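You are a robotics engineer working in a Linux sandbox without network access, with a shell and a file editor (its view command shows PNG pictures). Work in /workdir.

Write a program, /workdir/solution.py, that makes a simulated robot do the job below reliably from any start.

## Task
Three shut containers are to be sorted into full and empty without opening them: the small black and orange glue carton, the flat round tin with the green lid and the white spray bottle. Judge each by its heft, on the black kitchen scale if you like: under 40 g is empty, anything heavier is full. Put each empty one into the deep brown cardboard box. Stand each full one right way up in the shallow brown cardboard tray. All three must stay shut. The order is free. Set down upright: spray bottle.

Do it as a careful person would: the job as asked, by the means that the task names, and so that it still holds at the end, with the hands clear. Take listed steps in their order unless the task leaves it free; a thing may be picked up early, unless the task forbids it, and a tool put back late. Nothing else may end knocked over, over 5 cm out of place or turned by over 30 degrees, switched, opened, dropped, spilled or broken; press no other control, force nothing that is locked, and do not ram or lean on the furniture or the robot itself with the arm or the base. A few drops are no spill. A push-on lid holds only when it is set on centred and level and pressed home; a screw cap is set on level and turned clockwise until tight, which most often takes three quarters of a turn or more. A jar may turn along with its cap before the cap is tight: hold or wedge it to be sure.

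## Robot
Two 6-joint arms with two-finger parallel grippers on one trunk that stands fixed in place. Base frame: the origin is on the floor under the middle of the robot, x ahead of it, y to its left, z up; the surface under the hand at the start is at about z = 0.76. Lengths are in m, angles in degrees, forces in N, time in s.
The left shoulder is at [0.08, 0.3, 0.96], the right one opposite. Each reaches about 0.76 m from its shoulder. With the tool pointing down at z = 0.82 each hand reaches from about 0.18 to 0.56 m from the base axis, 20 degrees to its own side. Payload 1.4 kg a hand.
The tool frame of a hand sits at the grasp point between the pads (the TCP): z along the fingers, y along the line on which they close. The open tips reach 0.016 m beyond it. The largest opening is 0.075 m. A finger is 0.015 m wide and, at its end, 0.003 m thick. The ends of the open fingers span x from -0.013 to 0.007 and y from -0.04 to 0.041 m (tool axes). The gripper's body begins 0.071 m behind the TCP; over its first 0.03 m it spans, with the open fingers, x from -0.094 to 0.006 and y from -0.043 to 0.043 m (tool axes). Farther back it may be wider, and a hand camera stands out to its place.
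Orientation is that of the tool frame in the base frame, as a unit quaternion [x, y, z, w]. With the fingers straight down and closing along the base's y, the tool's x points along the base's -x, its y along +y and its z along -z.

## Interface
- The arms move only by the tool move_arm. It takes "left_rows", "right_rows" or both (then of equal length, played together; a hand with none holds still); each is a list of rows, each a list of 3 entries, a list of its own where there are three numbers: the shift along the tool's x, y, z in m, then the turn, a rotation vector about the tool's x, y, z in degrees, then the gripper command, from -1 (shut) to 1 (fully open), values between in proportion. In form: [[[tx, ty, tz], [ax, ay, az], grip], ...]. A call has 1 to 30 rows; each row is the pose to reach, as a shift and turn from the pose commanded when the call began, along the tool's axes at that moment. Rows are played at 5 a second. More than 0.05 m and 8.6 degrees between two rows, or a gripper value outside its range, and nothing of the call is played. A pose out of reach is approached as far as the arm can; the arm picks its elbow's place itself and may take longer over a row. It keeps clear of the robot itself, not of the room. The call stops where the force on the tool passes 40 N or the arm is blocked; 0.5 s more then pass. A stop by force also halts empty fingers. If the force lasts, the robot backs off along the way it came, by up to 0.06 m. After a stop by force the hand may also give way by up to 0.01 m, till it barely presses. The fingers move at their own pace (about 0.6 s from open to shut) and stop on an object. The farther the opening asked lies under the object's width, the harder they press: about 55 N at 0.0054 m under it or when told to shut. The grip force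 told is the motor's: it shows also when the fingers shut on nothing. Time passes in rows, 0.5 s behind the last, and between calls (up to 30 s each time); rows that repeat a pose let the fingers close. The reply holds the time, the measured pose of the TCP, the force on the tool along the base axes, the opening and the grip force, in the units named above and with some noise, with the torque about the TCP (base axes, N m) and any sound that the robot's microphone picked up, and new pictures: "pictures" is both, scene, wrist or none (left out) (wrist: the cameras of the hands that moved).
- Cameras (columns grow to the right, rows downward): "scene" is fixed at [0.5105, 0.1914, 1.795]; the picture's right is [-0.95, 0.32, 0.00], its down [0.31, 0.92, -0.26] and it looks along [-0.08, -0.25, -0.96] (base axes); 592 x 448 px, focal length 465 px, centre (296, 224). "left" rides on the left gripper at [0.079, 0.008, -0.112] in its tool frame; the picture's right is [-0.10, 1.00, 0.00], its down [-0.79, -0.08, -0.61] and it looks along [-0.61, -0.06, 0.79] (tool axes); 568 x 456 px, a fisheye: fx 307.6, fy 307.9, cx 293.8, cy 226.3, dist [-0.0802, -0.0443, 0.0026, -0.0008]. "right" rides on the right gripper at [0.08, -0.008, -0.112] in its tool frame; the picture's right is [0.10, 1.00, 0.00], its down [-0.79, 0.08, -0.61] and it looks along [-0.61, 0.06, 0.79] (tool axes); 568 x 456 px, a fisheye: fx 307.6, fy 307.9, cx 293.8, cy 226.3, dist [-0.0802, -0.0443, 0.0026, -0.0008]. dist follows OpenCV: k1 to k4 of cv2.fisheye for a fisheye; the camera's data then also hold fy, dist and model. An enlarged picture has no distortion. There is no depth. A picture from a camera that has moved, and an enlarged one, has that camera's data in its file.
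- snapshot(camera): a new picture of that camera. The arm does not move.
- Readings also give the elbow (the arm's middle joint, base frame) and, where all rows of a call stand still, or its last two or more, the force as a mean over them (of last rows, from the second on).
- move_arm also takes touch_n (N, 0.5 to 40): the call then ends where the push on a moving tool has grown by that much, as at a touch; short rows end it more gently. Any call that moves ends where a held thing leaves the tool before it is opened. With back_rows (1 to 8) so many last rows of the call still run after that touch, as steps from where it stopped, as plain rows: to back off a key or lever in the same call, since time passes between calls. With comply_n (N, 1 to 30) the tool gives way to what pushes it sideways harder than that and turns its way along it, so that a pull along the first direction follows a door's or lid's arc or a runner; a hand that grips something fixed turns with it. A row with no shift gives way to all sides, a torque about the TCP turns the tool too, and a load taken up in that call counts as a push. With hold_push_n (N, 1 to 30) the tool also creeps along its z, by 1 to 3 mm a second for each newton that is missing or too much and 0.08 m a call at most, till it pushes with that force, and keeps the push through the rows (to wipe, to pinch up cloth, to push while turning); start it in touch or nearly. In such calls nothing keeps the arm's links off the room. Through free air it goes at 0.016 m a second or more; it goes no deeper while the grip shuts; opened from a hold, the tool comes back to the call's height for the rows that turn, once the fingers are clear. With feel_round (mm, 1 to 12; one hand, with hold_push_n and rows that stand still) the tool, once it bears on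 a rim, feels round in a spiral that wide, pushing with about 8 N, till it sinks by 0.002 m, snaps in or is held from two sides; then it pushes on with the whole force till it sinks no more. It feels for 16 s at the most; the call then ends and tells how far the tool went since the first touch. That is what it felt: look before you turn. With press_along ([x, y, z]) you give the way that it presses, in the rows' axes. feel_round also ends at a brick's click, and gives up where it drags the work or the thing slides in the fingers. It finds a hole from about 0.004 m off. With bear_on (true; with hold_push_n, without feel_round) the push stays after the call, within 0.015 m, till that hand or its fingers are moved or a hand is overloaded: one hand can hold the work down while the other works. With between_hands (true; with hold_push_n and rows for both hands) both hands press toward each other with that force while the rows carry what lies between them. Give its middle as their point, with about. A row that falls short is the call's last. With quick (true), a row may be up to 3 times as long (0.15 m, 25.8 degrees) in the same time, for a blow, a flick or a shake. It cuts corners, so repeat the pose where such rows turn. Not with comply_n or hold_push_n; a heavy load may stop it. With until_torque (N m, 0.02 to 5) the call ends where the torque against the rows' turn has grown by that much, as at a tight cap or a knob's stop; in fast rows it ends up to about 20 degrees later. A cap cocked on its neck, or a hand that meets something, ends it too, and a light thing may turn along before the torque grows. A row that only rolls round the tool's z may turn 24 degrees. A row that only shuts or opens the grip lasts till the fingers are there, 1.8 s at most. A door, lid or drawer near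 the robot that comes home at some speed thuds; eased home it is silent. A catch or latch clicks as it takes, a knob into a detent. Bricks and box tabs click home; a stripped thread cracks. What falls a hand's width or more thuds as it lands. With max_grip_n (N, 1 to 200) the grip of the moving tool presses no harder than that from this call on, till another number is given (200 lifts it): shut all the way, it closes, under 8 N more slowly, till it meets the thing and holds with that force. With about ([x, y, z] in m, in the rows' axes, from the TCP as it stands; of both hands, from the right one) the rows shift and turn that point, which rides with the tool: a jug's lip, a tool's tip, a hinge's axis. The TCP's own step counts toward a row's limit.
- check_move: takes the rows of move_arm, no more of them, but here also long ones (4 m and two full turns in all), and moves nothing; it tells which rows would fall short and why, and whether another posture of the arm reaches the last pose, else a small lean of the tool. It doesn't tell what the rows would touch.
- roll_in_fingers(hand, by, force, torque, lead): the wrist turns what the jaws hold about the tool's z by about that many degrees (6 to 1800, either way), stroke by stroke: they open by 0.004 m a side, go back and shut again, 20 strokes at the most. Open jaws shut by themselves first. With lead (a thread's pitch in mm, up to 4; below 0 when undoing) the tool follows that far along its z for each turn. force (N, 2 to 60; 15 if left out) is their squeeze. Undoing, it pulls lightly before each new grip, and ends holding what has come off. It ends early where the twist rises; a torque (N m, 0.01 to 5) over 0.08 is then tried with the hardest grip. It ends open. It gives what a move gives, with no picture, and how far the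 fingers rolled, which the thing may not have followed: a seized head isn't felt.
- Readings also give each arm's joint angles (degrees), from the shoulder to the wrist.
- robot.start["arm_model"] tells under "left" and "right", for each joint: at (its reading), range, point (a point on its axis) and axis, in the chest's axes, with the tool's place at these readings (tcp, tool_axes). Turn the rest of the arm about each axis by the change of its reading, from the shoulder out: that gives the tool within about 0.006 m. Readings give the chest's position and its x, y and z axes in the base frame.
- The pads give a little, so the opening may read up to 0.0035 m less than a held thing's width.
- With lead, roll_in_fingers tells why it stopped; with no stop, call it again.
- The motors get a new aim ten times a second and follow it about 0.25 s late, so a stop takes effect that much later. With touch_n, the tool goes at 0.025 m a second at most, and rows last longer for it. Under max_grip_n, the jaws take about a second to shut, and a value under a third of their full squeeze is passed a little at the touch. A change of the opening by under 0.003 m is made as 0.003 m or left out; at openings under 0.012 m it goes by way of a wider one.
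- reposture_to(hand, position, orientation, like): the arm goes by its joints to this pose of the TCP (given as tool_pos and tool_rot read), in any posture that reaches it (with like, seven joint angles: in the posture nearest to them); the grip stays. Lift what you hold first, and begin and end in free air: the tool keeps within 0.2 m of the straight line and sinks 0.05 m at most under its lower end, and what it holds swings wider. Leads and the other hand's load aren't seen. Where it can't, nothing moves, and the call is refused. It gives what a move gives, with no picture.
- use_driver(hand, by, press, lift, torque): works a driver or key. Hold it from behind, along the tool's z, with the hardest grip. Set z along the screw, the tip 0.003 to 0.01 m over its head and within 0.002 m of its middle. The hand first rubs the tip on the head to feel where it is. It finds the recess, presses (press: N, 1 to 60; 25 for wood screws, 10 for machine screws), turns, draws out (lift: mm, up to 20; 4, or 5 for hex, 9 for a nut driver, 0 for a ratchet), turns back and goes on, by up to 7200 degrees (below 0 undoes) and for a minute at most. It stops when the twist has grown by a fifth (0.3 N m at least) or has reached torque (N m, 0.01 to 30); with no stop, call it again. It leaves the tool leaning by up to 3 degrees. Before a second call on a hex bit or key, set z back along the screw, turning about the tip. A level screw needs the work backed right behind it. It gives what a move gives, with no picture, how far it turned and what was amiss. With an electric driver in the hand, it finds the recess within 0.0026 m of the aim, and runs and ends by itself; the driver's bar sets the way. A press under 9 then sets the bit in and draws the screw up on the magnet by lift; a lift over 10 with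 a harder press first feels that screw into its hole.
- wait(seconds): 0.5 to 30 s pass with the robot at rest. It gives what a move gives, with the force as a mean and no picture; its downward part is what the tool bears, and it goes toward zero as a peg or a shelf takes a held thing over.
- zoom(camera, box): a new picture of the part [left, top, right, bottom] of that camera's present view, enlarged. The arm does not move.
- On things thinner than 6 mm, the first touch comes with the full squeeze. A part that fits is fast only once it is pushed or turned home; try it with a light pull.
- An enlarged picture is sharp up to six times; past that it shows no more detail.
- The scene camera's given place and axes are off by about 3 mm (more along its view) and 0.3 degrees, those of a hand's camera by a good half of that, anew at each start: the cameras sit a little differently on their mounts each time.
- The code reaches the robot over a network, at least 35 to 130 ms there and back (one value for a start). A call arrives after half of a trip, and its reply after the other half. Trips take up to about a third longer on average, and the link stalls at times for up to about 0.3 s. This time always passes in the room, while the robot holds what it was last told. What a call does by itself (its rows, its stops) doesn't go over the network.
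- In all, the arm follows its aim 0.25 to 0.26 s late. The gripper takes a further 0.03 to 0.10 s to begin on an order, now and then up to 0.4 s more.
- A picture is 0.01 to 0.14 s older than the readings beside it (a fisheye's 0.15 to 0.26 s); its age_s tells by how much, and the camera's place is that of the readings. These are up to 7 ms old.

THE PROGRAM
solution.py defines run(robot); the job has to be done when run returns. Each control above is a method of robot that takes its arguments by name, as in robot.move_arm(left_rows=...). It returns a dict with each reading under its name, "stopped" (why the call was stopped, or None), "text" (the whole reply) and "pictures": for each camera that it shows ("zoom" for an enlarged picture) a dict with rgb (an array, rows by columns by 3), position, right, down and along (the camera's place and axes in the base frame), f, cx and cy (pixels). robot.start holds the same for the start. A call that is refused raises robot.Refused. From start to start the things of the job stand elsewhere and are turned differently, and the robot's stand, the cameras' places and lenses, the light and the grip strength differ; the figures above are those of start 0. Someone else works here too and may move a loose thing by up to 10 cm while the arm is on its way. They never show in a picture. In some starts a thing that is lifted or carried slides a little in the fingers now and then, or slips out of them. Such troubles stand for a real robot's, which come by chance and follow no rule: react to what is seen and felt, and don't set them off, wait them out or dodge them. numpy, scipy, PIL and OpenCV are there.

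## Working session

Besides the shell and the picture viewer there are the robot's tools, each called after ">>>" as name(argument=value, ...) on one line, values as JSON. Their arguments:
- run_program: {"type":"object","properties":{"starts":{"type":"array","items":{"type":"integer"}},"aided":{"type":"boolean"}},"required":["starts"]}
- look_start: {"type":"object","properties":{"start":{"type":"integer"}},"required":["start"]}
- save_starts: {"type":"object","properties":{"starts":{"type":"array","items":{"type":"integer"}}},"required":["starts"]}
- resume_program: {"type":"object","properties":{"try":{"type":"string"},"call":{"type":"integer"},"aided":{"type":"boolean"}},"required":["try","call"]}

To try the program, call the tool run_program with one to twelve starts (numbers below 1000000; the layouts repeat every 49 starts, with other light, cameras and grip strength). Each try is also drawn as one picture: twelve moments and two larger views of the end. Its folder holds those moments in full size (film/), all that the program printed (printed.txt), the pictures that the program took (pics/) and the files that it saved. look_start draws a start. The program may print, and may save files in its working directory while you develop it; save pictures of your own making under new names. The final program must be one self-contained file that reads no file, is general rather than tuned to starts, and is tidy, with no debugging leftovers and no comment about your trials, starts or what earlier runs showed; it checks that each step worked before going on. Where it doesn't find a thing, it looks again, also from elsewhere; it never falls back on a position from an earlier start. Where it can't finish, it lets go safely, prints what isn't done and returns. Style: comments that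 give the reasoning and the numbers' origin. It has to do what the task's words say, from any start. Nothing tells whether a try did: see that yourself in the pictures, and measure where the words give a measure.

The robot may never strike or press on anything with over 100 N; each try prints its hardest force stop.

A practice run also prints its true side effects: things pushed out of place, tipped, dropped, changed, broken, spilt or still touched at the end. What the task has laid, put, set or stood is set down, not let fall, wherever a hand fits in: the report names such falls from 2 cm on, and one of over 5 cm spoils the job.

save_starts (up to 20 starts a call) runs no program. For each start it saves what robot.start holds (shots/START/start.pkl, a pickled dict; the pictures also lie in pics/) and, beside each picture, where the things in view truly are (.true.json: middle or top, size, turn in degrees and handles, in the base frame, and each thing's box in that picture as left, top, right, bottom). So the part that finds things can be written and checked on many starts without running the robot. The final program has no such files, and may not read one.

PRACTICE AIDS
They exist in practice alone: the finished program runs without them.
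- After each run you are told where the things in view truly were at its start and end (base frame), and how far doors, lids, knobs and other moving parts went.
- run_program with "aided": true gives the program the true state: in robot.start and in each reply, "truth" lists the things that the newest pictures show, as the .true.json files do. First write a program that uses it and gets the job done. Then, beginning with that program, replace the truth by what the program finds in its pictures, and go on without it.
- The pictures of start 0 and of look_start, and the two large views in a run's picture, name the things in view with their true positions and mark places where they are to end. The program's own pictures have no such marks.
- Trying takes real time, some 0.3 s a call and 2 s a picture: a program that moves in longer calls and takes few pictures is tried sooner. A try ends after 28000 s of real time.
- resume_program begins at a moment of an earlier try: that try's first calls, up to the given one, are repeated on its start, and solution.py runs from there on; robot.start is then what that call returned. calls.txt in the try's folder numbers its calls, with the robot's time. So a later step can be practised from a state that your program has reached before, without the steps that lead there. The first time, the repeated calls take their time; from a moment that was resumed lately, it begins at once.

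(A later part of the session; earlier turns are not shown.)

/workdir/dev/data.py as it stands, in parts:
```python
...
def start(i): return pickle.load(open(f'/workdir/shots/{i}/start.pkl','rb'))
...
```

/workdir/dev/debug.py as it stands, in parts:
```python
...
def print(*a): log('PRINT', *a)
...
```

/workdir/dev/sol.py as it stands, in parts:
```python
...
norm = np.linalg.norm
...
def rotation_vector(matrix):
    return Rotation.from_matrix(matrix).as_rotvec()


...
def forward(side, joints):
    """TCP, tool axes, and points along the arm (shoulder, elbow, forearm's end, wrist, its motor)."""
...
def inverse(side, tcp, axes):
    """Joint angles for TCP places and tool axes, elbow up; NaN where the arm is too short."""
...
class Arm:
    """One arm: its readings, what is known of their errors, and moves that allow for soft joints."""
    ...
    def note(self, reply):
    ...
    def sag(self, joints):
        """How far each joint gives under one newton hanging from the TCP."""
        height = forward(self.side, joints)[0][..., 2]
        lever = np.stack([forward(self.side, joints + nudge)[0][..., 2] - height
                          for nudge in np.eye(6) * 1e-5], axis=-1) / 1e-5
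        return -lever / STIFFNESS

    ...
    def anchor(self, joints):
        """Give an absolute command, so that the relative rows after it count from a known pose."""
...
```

```bash
cd /workdir && cat dev/debug.py dev/build.sh dev/sum.py dev/e1.py dev/p1.py
```

```text
# ===== development wrapper =====
import time as _time, pickle as _pickle, traceback as _tb
np.set_printoptions(precision=1, suppress=True, linewidth=220)
_LOG = open('log.txt', 'w'); _S = {'t': 0, 'n': 0, 'truth': {}, 'pic': 0, 'cpu': _time.process_time()}
_print = print
def log(*a): _print(f"[{_S['n']:3d} {_S['t']:5.1f} c{_time.process_time()-_S['cpu']:3.0f}]", *a, file=_LOG, flush=True)
def print(*a): log('PRINT', *a)
_NAMES = {'box': 'packing box', 'tray': 'box lid', 'scale': 'kitchen scale', 'bottle': 'spray bottle', 'carton': 'glue box', 'tin': 'tin lid'}
def _true(n):
    t = _S['truth'].get(_NAMES[n])
    if not t: return None
    yaw = rad(t['yaw']); p = np.array([*t['centre'][:2], t['foot_top_z'][0]])
    if n == 'carton': p = p + turn(2, yaw) @ [.007, 0, 0]
    if n == 'bottle': p = p + turn(2, yaw) @ [.003, 0, 0]
    if n == 'scale': yaw += np.pi / 2
    if n == 'tin': p[2] -= .009; yaw = 0
    return Thing(n, p, yaw)
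def _desc(t):
    s = f"{t.name}{t.place*1000}@{np.degrees(wrap(t.yaw)):.0f}"; T = _true(t.name)
    if T is not None:
        per = t.shape.period or 1e9
        s += f" err{(t.place-T.place)*1000}@{np.degrees(wrap((t.yaw-T.yaw)*2*np.pi/per)*per/2/np.pi)*(per<9):.0f}"
    return s
class _Robot:
    def __init__(s, r):
        s.r = r; s.start = r.start; s.Refused = r.Refused
        for t in r.start.get('truth') or []: _S['truth'][t['name']] = t
    def __getattr__(s, k):
        f = getattr(s.r, k)
        def g(**kw):
            rep = f(**kw); _S['n'] += 1; _S['t'] = rep.get('time_s', _S['t'])
            if k == 'snapshot':
                for t in rep.get('truth') or []: _S['truth'][t['name']] = t
            if rep.get('stopped'): log('STOPPED', rep['text'][:500].replace('\n', ' | '))
            for line in rep['text'].split('\n'):
                if 'sound' in line.lower() or 'heard' in line.lower(): log('SOUND', line)
            return rep
        return g
def _wrap(cls, name, after=None, before=None):
    f = getattr(cls, name)
    def g(*a, **k):
        if before: before(*a, **k)
        r = f(*a, **k)
        if after: after(r, *a, **k)
        return r
    setattr(cls, name, g)
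def _P(p): return np.r_[p[:3] * 1000, np.degrees(wrap(p[3:]))]
def _draw(view, things, tag):
    im = cv2.resize(np.ascontiguousarray(view.rgb[..., ::-1]), None, fx=1.5, fy=1.5, interpolation=cv2.INTER_CUBIC)
    m = cv2.resize(view.usable, im.shape[1::-1]) < .5; im[m] = im[m] * 0.6 + np.array([60, 0, 0])
    for t in things:
        for u in view.project(visible_edges(view, t, things)[0][:, 0]): cv2.circle(im, (int(u[0] * 1.5), int(u[1] * 1.5)), 1, (255, 0, 255), -1)
    cv2.imwrite(f"o{_S['n']:03d}_{tag}.jpg", im)
def _after_view(v, s, camera, box=None):
    if not box: _S['view'] = v
_wrap(Lookout, 'view', _after_view)
def _after_survey(r, s):
    v = _S['view']; O = list(s.things.values()); _draw(v, O, 'scene')
    log('survey', ' '.join('%s:%.2f/%.2f' % (t.name, *support(v, t, O)) for t in O))
    for t in O:
        if _S.get('last' + t.name) is not t: log('     ', _desc(t)); _S['last' + t.name] = t
_wrap(Lookout, 'survey', _after_survey)
_wrap(Lookout, 'sightings', lambda r, s, cam, v, n, *a: log('   sightings', cam, n, [(round(float(b), 2), (t.place[:2] * 1000).round().tolist()) for b, t in r]))
_wrap(Lookout, 'lose', None, lambda s, n: log('LOSE', n))
_look = Lookout.look
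def _look2(s, arm, target=None):
    p0 = arm.pose(); t0 = s.things.get(target); O0 = list(s.things.values())
    try: v = _look(s, arm, target)
    except Trouble: _draw(_S['view'], O0, 'fail' + arm.name); raise
    O = list(s.things.values()); _draw(v, O, arm.name)
    log('look', arm.name, target, 'dpose', _P(arm.pose() - p0), 'dthing', t0 and (s.things[target].place - t0.place)[:2] * 1000,
        ' '.join('%s:%.2f/%.2f' % (t.name, *u) for t in O if (u := support(v, t, O))[1] > .1), _desc(s.things[target]) if target else '')
    return v
Lookout.look = _look2
_wrap(Lookout, 'read_scale', lambda r, *a: log('read', r))
_wrap(Arm, 'go', lambda r, s, pose, *a, **k: log('   go', s.name, _P(pose), 'miss', _P(s.pose() - pose), 'load %.1f heft %.1f gap %.1f' % (s.load, s.heft(), s.gap * 1000)))
_wrap(Arm, 'shut', lambda r, s, f: log('   shut gap %.1f' % (s.gap * 1000), _P(s.pose())))
_wrap(Job, 'take', None, lambda s, arm, g: log('TAKE', arm.name, g.taken.name, _P(g.pose), 'gap', g.gap, 'cost %.1f' % g.cost, 'care', s.planner.care, s.planner.berth, 'skew %.0f' % np.degrees(wrap(g.pose[3] - g.taken.yaw))))
_wrap(Job, 'plan_delivery', lambda r, s, arm, goals: log('DELIVER', r[0], _P(r[1]), 'height %.0f' % (1000 * (r[2][0, 2] - r[1][2])), 'care', s.planner.care, s.planner.berth))
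_wrap(Job, 'set_down', None, lambda s, arm, pose: log('SETDOWN', _P(pose), 'at', _P(arm.pose())))
_wrap(Job, 'look_around', None, lambda s: log('LOOKAROUND', [n for n in SHAPES if n not in s.things]))
_run = run
def run(robot):
    try: _run(_Robot(robot))
    except Exception: log(_tb.format_exc()); _print('CRASH', _tb.format_exc()[-300:])
    log('END'); _print('calls', _S['n'], 'time', _S['t'], 'cpu %.0f' % (_time.process_time() - _S['cpu']))
cd /workdir; cat src/[0-9]*.py > dev/sol.py
if [ "$1" = dbg ]; then cat dev/sol.py dev/debug.py > solution.py; fi
if [ "$1" = final ]; then cp dev/sol.py solution.py; fi
python3 -m py_compile dev/sol.py
import sys,glob,re,os
for d in sorted(glob.glob('/workdir/runs/*_start*')):
    if int(os.path.basename(d)[:3])>=int(sys.argv[1]) and int(os.path.basename(d)[:3])<=int(sys.argv[2] if len(sys.argv)>2 else 999) and os.path.exists(d+'/log.txt'):
        L=open(d+'/log.txt').read().split('\n'); out=[]
        for l in L:
            m=re.search(r'\] (TAKE (\w)\w+ (\w)\w+ \[.*? (\S+)\] gap (\S+) cost (\S+) care (\S+) \S+ skew (\S+)|DELIVER (\w\w)|PRINT (Trying.*|Not done.*)|LOSE (\w+)|LOOKAROUND (.*)|SOUND (.*)|Traceback)',l)
            if not m: continue
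            if m[2]: out.append(f"{m[3]}{m[2].upper()}{float(m[4]):.0f}"+(f"/sk{m[8]}" if m[3]=='b' else '')+('!' if m[7]!='1' else ''))
            elif m[9]: out.append('>'+m[9])
            else: out.append('<<'+l[1:4].strip()+' '+m[1][:70].replace('PRINT Trying again: ','')+'>>')
        print(os.path.basename(d),' '.join(out),L[-2][:17])

np.set_printoptions(precision=1,suppress=True,linewidth=200)
def run(robot):
    a=Arm(robot,'right'); a.grip=-1.0
    q0=a.joints.copy(); a.anchor(q0)
    def cmd(load,n,hold,up=0.0):
        p,R,_=forward(a.side,q0); q=inverse(a.side,p+[0,0,up],R); q=q-load*a.sag(q)
        st=list(np.linspace(a.command,q,n+1)[1:])+[q]*hold
        o,fr,_=forward(a.side,a.command); t,ax,_=forward(a.side,np.array(st))
        rows=[[s.tolist(),np.degrees(r).tolist(),-1] for s,r in zip((t-o)@fr,rotation_vector(fr.T@ax))]
        rep=robot.move_arm(right_rows=rows); a.note(rep); a.command=q
        print(load,n,hold,'lag %.0f %.1f'%(norm(t[-1]-a.tcp)*1000,np.degrees(norm(rotation_vector(ax[-1]@a.axes.T)))),np.degrees(q-a.joints),'z%.0f'%((a.tcp[2]-p[2])*1000),(rep['stopped'] or '')[11:18])
        if rep['stopped']: a.anchor(q0)
        return rep['stopped']
    cmd(4.5,5,2); cmd(0,6,0)
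    cmd(7.5,12,2,.03); cmd(7.5,1,10,.03); cmd(7.5,4,0,.05); cmd(10,4,2,.03); cmd(7.5,4,2,.02); cmd(7.5,4,2,.005)
    cmd(7.5,4,2,-.005); cmd(0,10,0)
    cmd(7.5,12,2,.03); cmd(7.5,1,0,.031); cmd(7.5,3,2,.036);cmd(0,14,2)
from v1 import *
class Fake:
    def __init__(s,i): s.start=start(i)
def things_of(i):
    TT=true_things(truth(i))
    for k in (i+49,i-49):
        if 0<=k<60: TT={**true_things(truth(k)),**TT}
    if 'tray' not in TT: TT['tray']=Thing('tray',[.48,.3,.76],1.4)
    return TT
def sim(i,verd={'carton':'box','tin':'tray','bottle':'tray'}):
    TT=things_of(i); f=Fake(i); arms=[Arm(f,n) for n in SIDES]; P=Planner(TT); P.chart()
    for a in arms: a.joints=PARKED.copy()
    todo={'carton':['scale',verd['carton']],'tin':['scale',verd['tin']],'bottle':[verd['bottle']]}; out=[]; t0=time.time()
    for step in range(12):
        left=[n for n in todo if todo[n]]
        if not left: break
        left.sort(key=lambda n:(P.under(TT[n].place) or TRUNK[0]).name!='scale')
        plan=None
        for P.berth,n,P.care in [(b,n,c) for b,c in ((.01,1),(.01,.5),(0,.5),(0,.2)) for n in left]:
            if todo[n][0]=='scale' and any(m!=n and P.under(TT[m].place) is TT['scale'] for m in todo): continue
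            plan=P.plan(arms,TT[n],todo[n][0])
            if plan: break
        if not plan: out.append('STUCK '+str(left)); break
        a,g,goal,then=plan; c,pose,way=P.delivery(a,g,g.pose,goal,then)
        r=P.route(a,a.joints_for(g.pose+g.back))
        room=P.clearance(a,a.joints_for(pose),g.release,g,g.thing_at(pose).place)
        out.append(f"{n[0]}{a.name[0].upper()}>{goal[:2]}({np.degrees(g.pose[4]):.0f} m{room*1000:.0f}{' c%.1f'%g.cost if g.cost>1.8 else ''}{' neck' if g.width==.0324 else ''}{' sk' if n=='bottle' and g.square and abs(np.sin(g.pose[3]-TT[n].yaw))>.1 else ''}{' LOW' if P.care<1 else ''}{' NOBERTH' if P.berth==0 else ''}{' NOROUTE' if r is None else ''})")
        TT[n]=g.thing_at(pose)
        if goal!='table': todo[n].pop(0)
    print(i,f'{time.time()-t0:.0f}s',' '.join(out),flush=True)
if __name__=='__main__':
    for i in eval(sys.argv[1]): sim(i)
```

```bash
cd /workdir && python3 dev/sum.py 14 15; ls runs/015_start4 | head -30; grep -h STOPPED runs/015_*/log.txt | cut -c1-420 | head -12; cat runs/017_start4/printed.txt | head -30
```

```text
014_start6 >sc >bo >sc >tr >tr [186 347.6 c 38] 
015_start0 <<38 LOSE box>> >sc <<84 the left arm was stopped: stopped in row 6 (left h>> >tr <<86 LOSE tray>> >ta <<105 LOSE bottle>> <<106 LOOKAROUND ['tray']>> >tr <<139 LOSE bottle>> <<139 LOOKAROUND ['bottle']>> <<171 Traceback>> [171 351.5 c 39] 
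015_start1 >sc >bo >sc >ta >tr >tr [207 428.5 c 31] 
015_start2 <<45 LOSE carton>> <<45 the carton isn't where it was.>> <<54 the bottle has been moved.>> <<76 the left arm was stopped: stopped in row 6 (left h>> >tr <<77 the left arm was stopped: stopped in row 7 (left h>> <<84 LOSE tray>> <<84 LOSE bottle>> <<84 LOSE carton>> <<86 LOOKAROUND ['tray', 'bottle', 'carton']>> <<118 Traceback>> [118 233.7 c 43] 
015_start3 <<39 LOOKAROUND ['scale']>> >sc >bo >sc >tr <<158 the bottle has been moved.>> <<161 LOSE bottle>> <<178 the left arm was stopped: stopped in row 6 (left h>> <<205 the left arm was stopped: stopped in row 6 (left h>> <<205 there is no place for the bottle.>> <<205 there is no place for the bottle.>> <<205 there is no place for the bottle.>> <<205 there is no place for the bottle.>> <<205 there is no place for the bottle.>> <<205 there is no place for the bottle.>> <<205 there is no place for the bottle.>> <<205 there is no place for the bottle.>> <<205 there is no place for the bottle.>> <<205 there is no place for the bottle.>> <<205 there is no place for the bottle.>> <<205 there is no place for the bottle.>> <<205 there is no place for the bottle.>> <<205 there is no place for the bottle.>> <<205 there is no place for the bottle.>> <<205 there is no place for the bottle.>> <<205 there is no place for the bottle.>> <<205 there is no place for the bottle.>> <<205 there is no place for the bottle.>> <<205 there is no place for the bottle.>> <<205 there is no place for the bottle.>> <<205 there is no place for the bottle.>> <<205 there is no place for the bottle.>> <<205 PRINT Not done: the bottle.>> [205 405.3 c 54] 
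015_start4 <<43 LOSE carton>> <<43 the carton isn't where it was.>> >ta >sc >tr <<143 the right arm can't reach along its way.>> <<143 the right arm can't reach along its way.>> <<161 the right arm was stopped: stopped in row 6 (right>> <<161 there is no place for the bottle.>> <<161 there is no place for the bottle.>> <<161 there is no place for the bottle.>> <<161 there is no place for the bottle.>> <<161 there is no place for the bottle.>> <<161 there is no place for the bottle.>> <<161 there is no place for the bottle.>> <<161 there is no place for the bottle.>> <<161 there is no place for the bottle.>> <<161 there is no place for the bottle.>> <<161 there is no place for the bottle.>> <<161 there is no place for the bottle.>> <<161 there is no place for the bottle.>> <<161 there is no place for the bottle.>> <<161 there is no place for the bottle.>> <<161 there is no place for the bottle.>> <<161 there is no place for the bottle.>> <<161 there is no place for the bottle.>> <<161 there is no place for the bottle.>> <<161 there is no place for the bottle.>> <<161 there is no place for the bottle.>> <<161 there is no place for the bottle.>> <<161 there is no place for the bottle.>> <<161 PRINT Not done: the carton, the bottle.>> [161 326.7 c 54] 
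015_start5 <<36 LOSE box>> >sc >bo >sc >ta >tr >tr <<194 the left arm was stopped: stopped in row 16 (left >> >tr <<198 the left arm was stopped: stopped in row 7 (left h>> >tr <<200 LOSE tray>> <<200 LOSE tin>> >tr <<215 the left arm finds no way out.>> [220 420.3 c 36] 
015_start7 >sc >bo >sc >ta >tr >tr [218 401.8 c 43] 
015_start8 <<39 LOSE box>> <<39 LOOKAROUND ['box', 'scale']>> >sc <<86 the scale's display can't be read.>> <<102 the scale's display can't be read.>> <<118 the scale's display can't be read.>> <<134 the scale's display can't be read.>> <<150 the scale's display can't be read.>> <<166 the scale's display can't be read.>> <<182 the scale's display can't be read.>> <<198 the scale's display can't be read.>> <<214 the scale's display can't be read.>> <<230 the scale's display can't be read.>> <<246 the scale's display can't be read.>> <<262 the scale's display can't be read.>> <<278 the scale's display can't be read.>> <<294 the scale's display can't be read.>> <<310 the scale's display can't be read.>> <<326 the scale's display can't be read.>> <<342 the scale's display can't be read.>> <<358 the scale's display can't be read.>> <<374 the scale's display can't be read.>> <<390 the scale's display can't be read.>> <<406 the scale's display can't be read.>> <<422 the scale's display can't be read.>> <<438 the scale's display can't be read.>> <<454 the scale's display can't be read.>> <<470 the scale's display can't be read.>> <<486 the scale's display can't be read.>> <<502 the scale's display can't be read.>> <<518 the scale's display can't be read.>> <<534 the scale's display can't be read.>> <<534 PRINT Not done: the carton, the tin, the bottle.>> [534 531.8 c 66] 
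calls.txt
film
film.png
log.txt
o019_scene.jpg
o021_left.jpg
o023_left.jpg
o025_left.jpg
o029_right.jpg
o031_right.jpg
o033_right.jpg
o037_scene.jpg
o040_right.jpg
o043_failright.jpg
o050_scene.jpg
o053_left.jpg
o057_left.jpg
o067_scene.jpg
o076_left.jpg
o081_scene.jpg
o084_right.jpg
o087_right.jpg
o097_scene.jpg
o098_right.jpg
o105_right.jpg
o107_right.jpg
o112_scene.jpg
o114_right.jpg
o117_right.jpg
o125_scene.jpg
[ 84 154.0 c 22] STOPPED time_s: 154.0 | left_tool_pos: [0.6255, 0.004, 0.9996] | left_tool_rot: [-0.001, 0.819, 0.017, 0.573] | left_contact_force: [-1.7, 0.9, -1.0] | left_torque: [-0.12, 0.29, -0.01] | left_finger_gap: 0.0238 | left_gripper_force: 55.1 | left_joint angles: [35.4, 43.6, 0.0, 65.3, 5.7, 124.6, 12.9] | left_elbow: [0.225, 0.1831, 1.151] | right_tool_pos: [0.2046, -0.5067, 1.3122] | right_tool_rot: [0
[ 76 138.3 c 22] STOPPED time_s: 138.3 | left_tool_pos: [0.622, 0.0008, 1.0055] | left_tool_rot: [-0.025, 0.804, 0.01, 0.594] | left_contact_force: [-1.6, 1.4, -1.2] | left_torque: [-0.06, 0.03, -0.07] | left_finger_gap: 0.024 | left_gripper_force: 52.0 | left_joint angles: [36.3, 42.2, 0.0, 68.9, 0.5, 127.1, 14.2] | left_elbow: [0.2191, 0.1829, 1.1561] | right_tool_pos: [0.2038, -0.5054, 1.3107] | right_tool_rot: [0
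[ 77 140.7 c 22] STOPPED time_s: 140.7 | left_tool_pos: [0.6278, -0.0003, 1.0683] | left_tool_rot: [-0.033, 0.8, -0.007, 0.599] | left_contact_force: [-0.3, 0.3, -0.1] | left_torque: [-0.04, 0.0, 0.0] | left_finger_gap: 0.0 | left_gripper_force: 36.4 | left_joint angles: [35.7, 42.4, 0.0, 55.0, 13.0, 125.6, 15.2] | left_elbow: [0.221, 0.185, 1.155] | right_tool_pos: [0.2038, -0.5054, 1.3107] | right_tool_rot: [0.377,
[178 350.6 c 29] STOPPED time_s: 350.6 | left_tool_pos: [0.6333, -0.0177, 1.0964] | left_tool_rot: [0.474, 0.493, -0.378, 0.624] | left_contact_force: [-5.2, 2.0, -0.8] | left_torque: [0.0, 0.0, -0.02] | left_finger_gap: 0.0 | left_gripper_force: 43.7 | left_joint angles: [16.8, 48.8, 0.0, 58.2, -24.0, 31.9, -6.7] | left_elbow: [0.2694, 0.2369, 1.1341] | right_tool_pos: [0.2036, -0.5059, 1.3108] | right_tool_rot: [0.
[205 405.3 c 31] STOPPED time_s: 405.3 | left_tool_pos: [0.6333, -0.0159, 1.0197] | left_tool_rot: [0.464, 0.656, -0.324, 0.499] | left_contact_force: [-0.2, 0.0, -2.1] | left_torque: [0.07, -0.02, 0.02] | left_finger_gap: 0.0239 | left_gripper_force: 56.9 | left_joint angles: [19.2, 52.6, 0.0, 46.4, 15.9, 43.7, -20.8] | left_elbow: [0.2769, 0.2239, 1.12] | right_tool_pos: [0.2035, -0.5059, 1.3109] | right_tool_rot: 
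[161 326.7 c 36] STOPPED time_s: 326.7 | left_tool_pos: [0.2038, 0.5062, 1.3103] | left_tool_rot: [-0.378, 0.726, 0.265, 0.509] | left_contact_force: [0.1, 1.1, 2.1] | left_torque: [-0.01, -0.02, 0.0] | left_finger_gap: 0.0749 | left_gripper_force: 0.0 | left_joint angles: [-55.1, -20.3, 0.0, 60.5, 69.7, 89.9, 0.0] | left_elbow: [0.019, 0.2411, 1.208] | right_tool_pos: [0.6786, 0.0931, 1.0247] | right_tool_rot: [-0.3
[194 371.4 c 33] STOPPED time_s: 371.4 | left_tool_pos: [0.5183, 0.3373, 1.0361] | left_tool_rot: [-0.098, 0.824, 0.096, 0.55] | left_contact_force: [0.1, 0.4, -3.4] | left_torque: [0.0, -0.13, 0.05] | left_finger_gap: 0.0239 | left_gripper_force: 51.9 | left_joint angles: [0.8, -1.5, 0.0, 117.9, -3.3, 106.1, 3.6] | left_elbow: [0.0729, 0.2999, 1.224] | right_tool_pos: [0.2036, -0.506, 1.3092] | right_tool_rot: [0.38
[198 379.2 c 33] STOPPED time_s: 379.2 | left_tool_pos: [0.5207, 0.3387, 1.022] | left_tool_rot: [-0.103, 0.812, 0.096, 0.567] | left_contact_force: [0.2, -0.4, -0.4] | left_torque: [-0.04, 0.09, -0.04] | left_finger_gap: 0.0239 | left_gripper_force: 52.3 | left_joint angles: [0.7, -0.7, 0.0, 122.4, -10.9, 106.5, 3.7] | left_elbow: [0.077, 0.3, 1.224] | right_tool_pos: [0.2037, -0.506, 1.3092] | right_tool_rot: [0.38
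4.5 5 2 lag 59 8.9 [ 0.1 -2.1 -1.6 -5.1 -0.  -0.2] z3 
0 6 0 lag 1 0.5 [ 0.1  0.2 -0.8  1.3  0.1 -0.2] z0 
7.5 12 2 lag 131 20.1 [  0.   -4.7  -2.8 -12.8  -0.9   0.4] z3 row 14 
Traceback (most recent call last):
  File "solution.py", line 1597, in run
    cmd(7.5,12,2,.03); cmd(7.5,1,10,.03); cmd(7.5,4,0,.05); cmd(10,4,2,.03); cmd(7.5,4,2,.02); cmd(7.5,4,2,.005)
                       ~~~^^^^^^^^^^^^^^
  File "solution.py", line 1592, in cmd
    rep=robot.move_arm(right_rows=rows); a.note(rep); a.command=q
Refused: row 1 steps farther than a row can; nothing moved
```

```bash
cd /workdir && for s in 0 2 3 4 5 1 7; do echo "== $s"; grep -n "TAKE .* bottle" -A22 runs/015_start$s/log.txt | grep -v "look\|sightings\|survey" | cut -c1-190 | tail -n +6 | head -13; done; tail -8 runs/015_start4/calls.txt | cut -c1-600
```

```text
== 0
60-[ 78 142.5 c 22]    shut gap 23.8 [ 621.1   13.5 1004.9    0.7   74.9]
61-[ 79 144.5 c 22]    go left [ 621.1   13.5 1019.9    0.7   74.9] miss [ -2.7  -0.1 -13.   -0.2  -1.8] load 0.0 heft 1.2 gap 23.8
62-[ 80 146.3 c 22]    go left [ 621.1   13.5 1019.9    0.7   74.9] miss [ -2.4   1.1 -13.7  -0.1  -2. ] load 1.5 heft 2.9 gap 23.8
63-[ 81 148.1 c 22]    go left [ 621.1   13.5 1019.9    0.7   74.9] miss [ -2.9  -0.4 -14.5  -0.4  -2.1] load 3.0 heft 4.5 gap 23.8
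64-[ 82 149.9 c 22]    go left [ 621.1   13.5 1019.9    0.7   74.9] miss [ -2.9   0.6 -15.4  -0.3  -2.1] load 4.5 heft 5.8 gap 23.8
65-[ 83 151.7 c 22]    go left [ 621.1   13.5 1019.9    0.7   74.9] miss [ -2.9   0.5 -15.9  -0.3  -2.2] load 6.0 heft 7.6 gap 23.8
66-[ 84 154.0 c 22] STOPPED time_s: 154.0 | left_tool_pos: [0.6255, 0.004, 0.9996] | left_tool_rot: [-0.001, 0.819, 0.017, 0.573] | left_contact_force: [-1.7, 0.9, -1.0] | left_torque: [-0.1
67-[ 84 154.0 c 22] PRINT Trying again: the left arm was stopped: stopped in row 6 (left hand): the arm was blocked; the commanded pose is now the measured one.
68-[ 84 154.0 c 22] DELIVER tray [ 577.   231.8 1008.9  -43.8   74.9] height 52 care 1 0.01
69-[ 86 160.7 c 22] LOSE tray
72-[ 87 160.7 c 23]       bottle[578.5 230.1 784.4]@135 err[16.7  2.  -0.6]@-1
73-[ 87 160.7 c 23] DELIVER table [ 459.8    1.3 1004.9  -80.    74.9] height 56 care 1 0.01
--
== 2
38-[ 66 121.2 c 22]    go left [ 588.7  -14.7 1014.6    0.2   75. ] miss [-1.2  0.5 -0.2  0.   0. ] load 0.0 heft -0.2 gap 74.9
40-[ 69 124.5 c 22]    go left [ 583.5  -14.1 1014.6    2.2   75. ] miss [0.3 0.2 1.6 0.  0.3] load 0.0 heft -0.1 gap 74.9
41-[ 70 127.1 c 22]    go left [ 619.7  -12.8 1004.9    2.2   75. ] miss [-0.5 -0.2 -0.3  0.   0.1] load 0.0 heft -0.3 gap 74.9
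42-[ 71 128.8 c 22]    shut gap 24.0 [ 619.7  -12.6 1004.4    2.    75.1]
43-[ 72 130.8 c 22]    go left [ 619.7  -12.6 1019.4    2.    75.1] miss [ -2.3  -0.8 -12.9  -0.1  -1.6] load 0.0 heft 0.9 gap 24.0
44-[ 73 132.5 c 22]    go left [ 619.7  -12.6 1019.4    2.    75.1] miss [ -2.    0.3 -13.7  -0.   -1.6] load 1.5 heft 2.3 gap 24.0
45-[ 74 134.3 c 22]    go left [ 619.7  -12.6 1019.4    2.    75.1] miss [ -2.    0.2 -14.5  -0.1  -1.8] load 3.0 heft 4.1 gap 24.0
46-[ 75 136.1 c 22]    go left [ 619.7  -12.6 1019.4    2.    75.1] miss [ -2.8   0.  -15.1  -0.3  -2. ] load 4.5 heft 5.8 gap 24.0
47-[ 76 138.3 c 22] STOPPED time_s: 138.3 | left_tool_pos: [0.622, 0.0008, 1.0055] | left_tool_rot: [-0.025, 0.804, 0.01, 0.594] | left_contact_force: [-1.6, 1.4, -1.2] | left_torque: [-0.06
48-[ 76 138.3 c 22] PRINT Trying again: the left arm was stopped: stopped in row 6 (left hand): the arm was blocked; the commanded pose is now the measured one.
49-[ 76 138.3 c 22] DELIVER tray [ 538.3  226.2 1008.4  -36.5   75.1] height 52 care 1 0.01
50-[ 77 140.7 c 22] STOPPED time_s: 140.7 | left_tool_pos: [0.6278, -0.0003, 1.0683] | left_tool_rot: [-0.033, 0.8, -0.007, 0.599] | left_contact_force: [-0.3, 0.3, -0.1] | left_torque: [-0.
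51-[ 77 140.7 c 22] PRINT Trying again: the left arm was stopped: stopped in row 7 (left hand): the held thing left the tool; the commanded pose is now the measured one.
== 3
139-[167 330.6 c 29]    go left [ 629.4   68.  1004.2  -78.1   88. ] miss [ 0.9  0.9  2.3 -0.1  0.3] load 0.0 heft -0.6 gap 74.9
140-[168 332.9 c 29]    go left [ 637.1   31.4 1002.9  -78.1   88. ] miss [ 0.8  0.8  1.6 -0.1  0.1] load 0.0 heft -0.1 gap 74.9
142-[171 336.4 c 29]    go left [ 635.8   29.6 1002.9  -75.8   88. ] miss [ 0.2  0.5  0.2  0.1 -0. ] load 0.0 heft 0.1 gap 74.9
143-[172 338.8 c 29]    go left [ 645.    -6.8 1001.6  -75.8   88. ] miss [-0.9  0.5  2.  -0.   0.1] load 0.0 heft -0.0 gap 74.9
144-[173 340.9 c 29]    shut gap 23.9 [ 645.2   -6.6 1003.3  -75.6   88. ]
145-[174 342.9 c 29]    go left [ 645.2   -6.6 1018.3  -75.6   88. ] miss [  0.5   1.3 -12.7  -0.1  -0.8] load 0.0 heft 0.5 gap 23.9
146-[175 344.8 c 29]    go left [ 645.2   -6.6 1018.3  -75.6   88. ] miss [  0.7   1.  -13.3   0.4  -1.1] load 1.5 heft 2.4 gap 23.9
147-[176 346.6 c 29]    go left [ 645.2   -6.6 1018.3  -75.6   88. ] miss [  0.4   1.6 -14.    0.3  -1.3] load 3.0 heft 4.5 gap 23.9
148-[177 348.6 c 29]    go left [ 645.2   -6.6 1018.3  -75.6   88. ] miss [ -0.6   0.2 -14.4   0.4  -1.2] load 4.5 heft 5.7 gap 23.9
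149-[178 350.6 c 29] STOPPED time_s: 350.6 | left_tool_pos: [0.6333, -0.0177, 1.0964] | left_tool_rot: [0.474, 0.493, -0.378, 0.624] | left_contact_force: [-5.2, 2.0, -0.8] | left_torque: [0
150-[178 350.6 c 29] PRINT Trying again: the left arm was stopped: stopped in row 6 (left hand): the held thing left the tool; the commanded pose is now the measured one.
151-[179 354.4 c 29]    go left [ 647.6   -7.  1077.9  -75.3   92.5] miss [ -5.    0.6 -47.1  -0.1  -4.1] load 0.0 heft 4.4 gap 0.0
152-[181 359.1 c 29]    go left [ 626.7   65.9 1004.2  -75.8   88. ] miss [-19.2   1.8 -57.8  -0.4  -5.6] load 0.0 heft 10.1 gap 59.3
== 4
128-[157 318.1 c 36]    shut gap 23.8 [ 679.6   95.7 1003.4   57.9   88.1]
129-[158 320.0 c 36]    go right [ 679.6   95.7 1018.4   57.9   88.1] miss [  1.2  -1.  -13.   -0.1  -1. ] load 0.0 heft 0.2 gap 23.8
130-[159 322.3 c 36]    go right [ 679.6   95.7 1018.4   57.9   88.1] miss [ -0.6  -0.3 -12.2  -0.1  -1.4] load 1.5 heft 2.1 gap 23.8
131-[160 324.3 c 36]    go right [ 679.6   95.7 1018.4   57.9   88.1] miss [ -0.4  -2.1 -12.9  -0.2  -1.8] load 3.0 heft 4.0 gap 23.8
132-[161 326.7 c 36] STOPPED time_s: 326.7 | left_tool_pos: [0.2038, 0.5062, 1.3103] | left_tool_rot: [-0.378, 0.726, 0.265, 0.509] | left_contact_force: [0.1, 1.1, 2.1] | left_torque: [-0.0
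133-[161 326.7 c 36] PRINT Trying again: the right arm was stopped: stopped in row 6 (right hand): the arm was blocked; the commanded pose is now the measured one.
134-[161 326.7 c 36] PRINT Trying again: there is no place for the bottle.
135-[161 326.7 c 37] PRINT Trying again: there is no place for the bottle.
136-[161 326.7 c 38] PRINT Trying again: there is no place for the bottle.
137-[161 326.7 c 39] PRINT Trying again: there is no place for the bottle.
138-[161 326.7 c 39] PRINT Trying again: there is no place for the bottle.
139-[161 326.7 c 40] PRINT Trying again: there is no place for the bottle.
140-[161 326.7 c 41] PRINT Trying again: there is no place for the bottle.
== 5
160-[185 350.4 c 33]    shut gap 23.9 [ 683.    53.3 1006.1   17.    74.8]
161-[186 352.1 c 33]    go left [ 683.    53.3 1021.1   17.    74.8] miss [ -0.3  -1.2 -13.9  -0.   -0.8] load 0.0 heft 0.0 gap 23.9
162-[187 354.1 c 33]    go left [ 683.    53.3 1021.1   17.    74.8] miss [ -0.8  -0.  -13.7   0.   -1.1] load 1.5 heft 1.9 gap 23.9
163-[188 355.9 c 33]    go left [ 683.    53.3 1021.1   17.    74.8] miss [ -2.2   0.4 -13.8  -0.1  -1.5] load 3.0 heft 4.0 gap 23.9
164-[189 357.6 c 33]    go left [ 683.    53.3 1021.1   17.    74.8] miss [ -3.6   0.2 -14.4  -0.3  -1.7] load 4.5 heft 5.7 gap 23.9
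165-[190 359.4 c 33]    go left [ 683.    53.3 1021.1   17.    74.8] miss [ -2.4   0.3 -13.2  -0.5  -1.6] load 6.0 heft 7.3 gap 23.9
166-[191 361.4 c 33]    go left [ 683.    53.3 1021.1   17.    74.8] miss [-0.5 -0.9 -5.3 -0.2 -0.4] load 7.5 heft 7.6 gap 23.9
167-[192 363.0 c 33]    go left [ 683.    53.3 1031.1   17.    74.8] miss [-0.3  0.1 -0.4 -0.  -0.1] load 7.5 heft 7.6 gap 23.9
168-[192 363.0 c 33] PRINT The bottle weighs about 777 g.
169-[192 363.0 c 33] DELIVER tray [ 540.4  339.4 1010.1   18.8   74.8] height 52 care 1 0.01
170-[194 371.4 c 33] STOPPED time_s: 371.4 | left_tool_pos: [0.5183, 0.3373, 1.0361] | left_tool_rot: [-0.098, 0.824, 0.096, 0.55] | left_contact_force: [0.1, 0.4, -3.4] | left_torque: [0.0,
171-[194 371.4 c 33] PRINT Trying again: the left arm was stopped: stopped in row 16 (left hand): the arm was blocked; the commanded pose is now the measured one.
172-[194 371.4 c 33] DELIVER tray [ 540.4  339.4 1010.1   18.8   74.8] height 52 care 1 0.01
== 1
154-[185 382.9 c 30]    shut gap 23.9 [ 610.3   70.5 1006.4  -66.6   75.2]
155-[186 385.0 c 30]    go left [ 610.3   70.5 1021.4  -66.6   75.2] miss [ -1.8   2.  -12.9   0.3  -1.5] load 0.0 heft 1.5 gap 23.9
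156-[187 386.8 c 30]    go left [ 610.3   70.5 1021.4  -66.6   75.2] miss [ -1.8   1.8 -13.4   0.3  -1.5] load 1.5 heft 2.9 gap 23.9
157-[188 388.7 c 30]    go left [ 610.3   70.5 1021.4  -66.6   75.2] miss [ -1.6   2.8 -14.    0.6  -1.4] load 3.0 heft 4.1 gap 23.9
158-[189 390.6 c 30]    go left [ 610.3   70.5 1021.4  -66.6   75.2] miss [ -2.7   1.4 -14.6   0.7  -1.6] load 4.5 heft 6.0 gap 23.9
159-[190 392.4 c 30]    go left [ 610.3   70.5 1021.4  -66.6   75.2] miss [ -0.8   2.3 -12.8   0.9  -1.5] load 6.0 heft 7.4 gap 23.9
160-[191 394.4 c 30]    go left [ 610.3   70.5 1021.4  -66.6   75.2] miss [ 2.7  1.2 -2.1  0.7 -0.5] load 7.5 heft 8.2 gap 23.9
161-[192 396.1 c 30]    go left [ 610.3   70.5 1031.4  -66.6   75.2] miss [ 1.1  0.8 -5.8  0.4 -0.8] load 7.5 heft 8.5 gap 23.9
162-[192 396.1 c 30] PRINT The bottle weighs about 867 g.
163-[192 396.1 c 30] DELIVER tray [ 415.9  363.8 1010.4  -13.4   75.2] height 52 care 1 0.01
165-[195 404.8 c 30]       bottle[424.7 362.6 820.4]@-13 err[-1.3  6.3 -4.6]@1
166-[195 404.8 c 30] SETDOWN [ 415.9  363.8 1010.4  -13.4   75.2] at [ 416.4  364.6 1066.8  -13.4   75.7]
167-[196 406.8 c 30]    go left [ 415.9  363.8 1066.8  -13.4   75.2] miss [ 0.6 -0.1  0.1  0.1  0.1] load 8.5 heft 8.3 gap 23.9
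== 7
183-[197 359.9 c 42]    shut gap 24.0 [ 608.4   98.3 1008.6   -5.4   60.2]
184-[198 361.6 c 42]    go left [ 608.4   98.3 1023.6   -5.4   60.2] miss [ -4.6   1.2 -13.1  -0.   -2. ] load 0.0 heft 1.0 gap 24.0
185-[199 363.6 c 42]    go left [ 608.4   98.3 1023.6   -5.4   60.2] miss [ -3.4   1.5 -13.7  -0.2  -2. ] load 1.5 heft 2.5 gap 24.0
186-[200 365.3 c 42]    go left [ 608.4   98.3 1023.6   -5.4   60.2] miss [ -4.5   0.3 -14.6  -0.3  -2.2] load 3.0 heft 4.3 gap 24.0
187-[201 367.1 c 42]    go left [ 608.4   98.3 1023.6   -5.4   60.2] miss [ -5.7   2.1 -15.6   0.   -2.7] load 4.5 heft 6.4 gap 24.0
188-[202 368.8 c 42]    go left [ 608.4   98.3 1023.6   -5.4   60.2] miss [-2.9  0.9 -9.5 -0.2 -1.7] load 6.0 heft 7.3 gap 24.0
189-[203 370.6 c 42]    go left [ 608.4   98.3 1023.6   -5.4   60.2] miss [-0.2 -0.2 -4.7 -0.  -0.6] load 7.5 heft 7.8 gap 24.0
190-[204 372.4 c 42]    go left [ 608.4   98.3 1033.6   -5.4   60.2] miss [-1.3  0.4 -5.5  0.1 -0.8] load 7.5 heft 8.0 gap 23.8
191-[204 372.4 c 42] PRINT The bottle weighs about 819 g.
192-[204 372.4 c 43] DELIVER tray [ 529.1  306.  1012.6   51.    60.2] height 52 care 1 0.01
194-[207 380.2 c 43]       bottle[527.9 305.9 817.5]@51 err[ 7.   8.6 -5.5]@-0
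195-[207 380.2 c 43] SETDOWN [ 529.1  306.  1012.6   51.    60.2] at [ 528.1  306.2 1066.1   51.    60.3]
196-[208 381.9 c 43]    go left [ 529.1  306.  1066.1   51.    60.2] miss [-1.  -0.   0.  -0.1  0.2] load 8.0 heft 7.7 gap 23.8
154 312.1 s move_arm
155 313.6 s move_arm
156 316.2 s move_arm
157 318.1 s move_arm
158 320.0 s move_arm
159 322.3 s move_arm
160 324.3 s move_arm
161 326.7 s move_arm
```

```bash
cd /workdir && cat > dev/e1.py <<'EOF'

np.set_printoptions(precision=1,suppress=True,linewidth=200)
def run(robot):
    a=Arm(robot,'right'); a.grip=-1.0
    q0=a.joints.copy(); a.anchor(q0); T=[robot.start['time_s']]
    def cmd(load,hold=1,up=0.0,step=0.02,**kw):
        p,R,_=forward(a.side,q0); q=inverse(a.side,p+[0,0,up],R); q=q-load*a.sag(q)
        o,fr,_=forward(a.side,a.command)
        n=1+int(norm(forward(a.side,q)[0]-o)/step)
        st=list(np.linspace(a.command,q,n+1)[1:])+[q]*hold
        t,ax,_=forward(a.side,np.array(st))
        rows=[[s.tolist(),np.degrees(r).tolist(),-1] for s,r in zip((t-o)@fr,rotation_vector(fr.T@ax))]
        rep=robot.move_arm(right_rows=rows,**kw); a.note(rep); a.command=q
        print(load,len(rows),'up',up,'lag %.0f %.1f'%(norm(t[-1]-a.tcp)*1000,np.degrees(norm(rotation_vector(ax[-1]@a.axes.T)))),np.degrees(q-a.joints),'z%.0f'%((a.tcp[2]-p[2])*1000),rep['right_contact_force'],'dt%.1f'%(rep['time_s']-T[0]-.2*len(rows)),(rep['stopped'] or '')[11:50])
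        T[0]=rep['time_s']
        if rep['stopped']: a.anchor(q0); T[0]=robot.wait(seconds=.5)['time_s']
        return rep['stopped']
    for L in np.arange(4,7.1,.25):
        if cmd(L): break
    for L in (7.5,9):
        if not cmd(L,up=.03):
            cmd(L,8,up=.03); cmd(L,0,up=.05); cmd(7.5,2,up=.01); cmd(7.5,2,up=-.005); cmd(6,2);cmd(5,2); cmd(0)
    cmd(7.5,0,up=.06); cmd(7.5,0,up=.07); cmd(7.5,0,up=.0); cmd(0)
EOF
cat dev/sol.py dev/e1.py > solution.py
```

```text
(no output)
```

>>> resume_program(try="015_start4", call=157, aided=true)

```text
start 4: the program crashed; ended at 337 s after 14 calls; force stops 0; side effects: spray is still touched; picture: runs/018_start4/film.png
truly, at the start (base frame, m): glue box middle [0.409, -0.004, 0.773], turned 97.0 degrees; packing box middle [0.581, -0.171, 0.802], turned 6.0 degrees; carton lid top [0.505, 0.235, 0.764], turned 104.0 degrees; spray bottle middle [0.682, 0.09, 0.895], turned 78.0 degrees; kitchen scale middle [0.53, -0.47, 0.769], turned -90.0 degrees; kitchen scale tare button middle [0.444, -0.525, 0.779], slid to -0.0 (shut 0.0, open 0.002); glue box flap middle [0.416, -0.054, 0.777], turned to 90.0 degrees (shut 90.0, open 0.0); tin lid middle [0.6, -0.05, 0.774], turned 90.0 degrees; slotted base middle [0.72, -0.31, 0.763], turned 94.0 degrees; box lid middle [0.505, 0.235, 0.772], turned 104.0 degrees; engraved panel middle [0.758, -0.473, 0.761], turned 96.0 degrees; napkin holder middle [0.765, -0.075, 0.797], turned 93.0 degrees
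truly, at the end (base frame, m): glue box middle [0.493, -0.021, 0.773], turned 65.0 degrees; packing box middle [0.581, -0.171, 0.802], turned 6.0 degrees; carton lid top [0.505, 0.235, 0.764], turned 104.0 degrees; spray bottle middle [0.684, 0.091, 0.895], turned 58.0 degrees; spray bottle trigger middle [0.666, 0.06, 0.986], turned to -0.0 degrees (shut 0.0, open 20.0); napkin holder middle [0.778, 0.05, 0.797], turned 86.0 degrees; napkin holder middle [0.765, 0.175, 0.797], turned 88.0 degrees; napkin holder middle [0.765, -0.075, 0.797], turned 93.0 degrees; napkin holder middle [0.865, 0.157, 0.798], turned 86.0 degrees; tin lid middle [0.518, 0.183, 0.778], turned 104.0 degrees; napkin holder middle [0.885, 0.029, 0.798], turned 84.0 degrees; mixing cup middle [0.7, 0.3, 0.781], turned 90.0 degrees; napkin holder middle [0.842, -0.077, 0.797], turned 89.0 degrees; box lid middle [0.505, 0.235, 0.772], turned 104.0 degrees; glue box flap middle [0.472, -0.067, 0.777], turned to 90.0 degrees (shut 90.0, open 0.0); paper sheet middle [0.959, 0.073, 0.76], its own corners [[1.068, -0.133, 0.76], [1.054, 0.279, 0.76], [0.819, 0.271, 0.76], [0.87, -0.124, 0.76]], 100% lying open
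truly, parts that move: kitchen scale tare button slides from 0 (shut) to 2 (open) mm: -0 at the start, -0 to -0 on the way, -0 at the end; glue box flap turns from 90 (shut) to 0 (open) degrees: 90 at the start, 90 to 90 on the way, 90 at the end; spray bottle trigger turns from 0 (shut) to 20 (open) degrees: -0 at the start, -0 to -0 on the way, -0 at the end
4.0 4 up 0.0 lag 52 7.9 [ 0.1 -1.9 -1.3 -4.7  0.1 -0.1] z3 [5.5, 2.3, -3.2] dt1.5 
4.25 2 up 0.0 lag 56 8.3 [ 0.1 -2.  -1.6 -4.7 -0.1 -0.2] z3 [5.2, 2.2, -2.6] dt0.6 
4.5 2 up 0.0 lag 59 8.9 [ 0.1 -2.1 -1.5 -5.3  0.1 -0.1] z3 [-0.8, -1.2, -4.3] dt0.6 
4.75 2 up 0.0 lag 62 9.4 [ 0.  -2.1 -1.8 -5.4 -0.1  0. ] z4 [-3.7, -1.4, -5.3] dt0.7 
5.0 2 up 0.0 lag 69 10.1 [ 0.  -2.5 -1.9 -5.6 -0.1 -0.2] z1 [0.7, 0.1, -0.3] dt1.2 row 2 (right hand): the arm was blocked
7.5 8 up 0.03 lag 130 20.6 [  0.1  -4.2  -3.4 -13.3  -0.8   0.5] z4 [0.8, 0.2, -1.0] dt1.3 row 8 (right hand): the arm was blocked
9 9 up 0.03 lag 152 23.3 [  0.2  -4.7  -5.1 -13.8  -0.5   0.4] z2 [-5.6, -1.3, -3.8] dt1.1 row 9 (right hand): the arm was blocked
Traceback (most recent call last):
  File "solution.py", line 1604, in run
    cmd(7.5,0,up=.06); cmd(7.5,0,up=.07); cmd(7.5,0,up=.0); cmd(0)
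    ~~~^^^^^^^^^^^^^^
  File "solution.py", line 1590, in cmd
    n=1+int(norm(forward(a.side,q)[0]-o)/step)
        ~~~^^^^^^^^^^^^^^^^^^^^^^^^^^^^^^^^^^^
ValueError: cannot convert float NaN to integer
```

```bash
cd /workdir && cat > dev/e1.py <<'EOF'

np.set_printoptions(precision=1,suppress=True,linewidth=200)
def run(robot):
    H='left'
    a=Arm(robot,H); a.grip=-1.0
    q0=a.joints.copy(); a.anchor(q0); T=[robot.start['time_s']]; print(np.degrees(q0))
    def cmd(load,hold=1,up=0.0,step=0.02,**kw):
        p,R,_=forward(a.side,q0); q=inverse(a.side,p+[0,0,up],R); q=q-load*a.sag(q)
        o,fr,_=forward(a.side,a.command)
        n=1+int(norm(forward(a.side,q)[0]-o)/step)
        st=list(np.linspace(a.command,q,n+1)[1:])+[q]*hold
        t,ax,_=forward(a.side,np.array(st))
        rows=[[s.tolist(),np.degrees(r).tolist(),-1] for s,r in zip((t-o)@fr,rotation_vector(fr.T@ax))]
        rep=robot.move_arm(**{H+'_rows':rows},**kw); a.note(rep); a.command=q
        print(load,len(rows),'up',up,'lag %.0f %.1f'%(norm(t[-1]-a.tcp)*1000,np.degrees(norm(rotation_vector(ax[-1]@a.axes.T)))),np.degrees(q-a.joints)[1:4],'z%.0f'%((a.tcp[2]-p[2])*1000),rep[H+'_contact_force'],'dt%.1f'%(rep['time_s']-T[0]-.2*len(rows)),(rep['stopped'] or '')[11:50])
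        T[0]=rep['time_s']
        if rep['stopped']: a.anchor(q0); T[0]=robot.wait(seconds=.5)['time_s']
        return rep['stopped']
    for L in np.arange(4,9.1,.5):
        if cmd(L): break
    cmd(0)
    for L in (7.5,9):
        if not cmd(L,up=.03):
            cmd(L,8,up=.03) or cmd(L,0,up=.05) or cmd(7.5,2,up=.01) or cmd(7.5,2,up=-.005) or cmd(6,2) or cmd(5,2); cmd(0)
EOF
cat dev/sol.py dev/e1.py > solution.py
```

```text
(no output)
```

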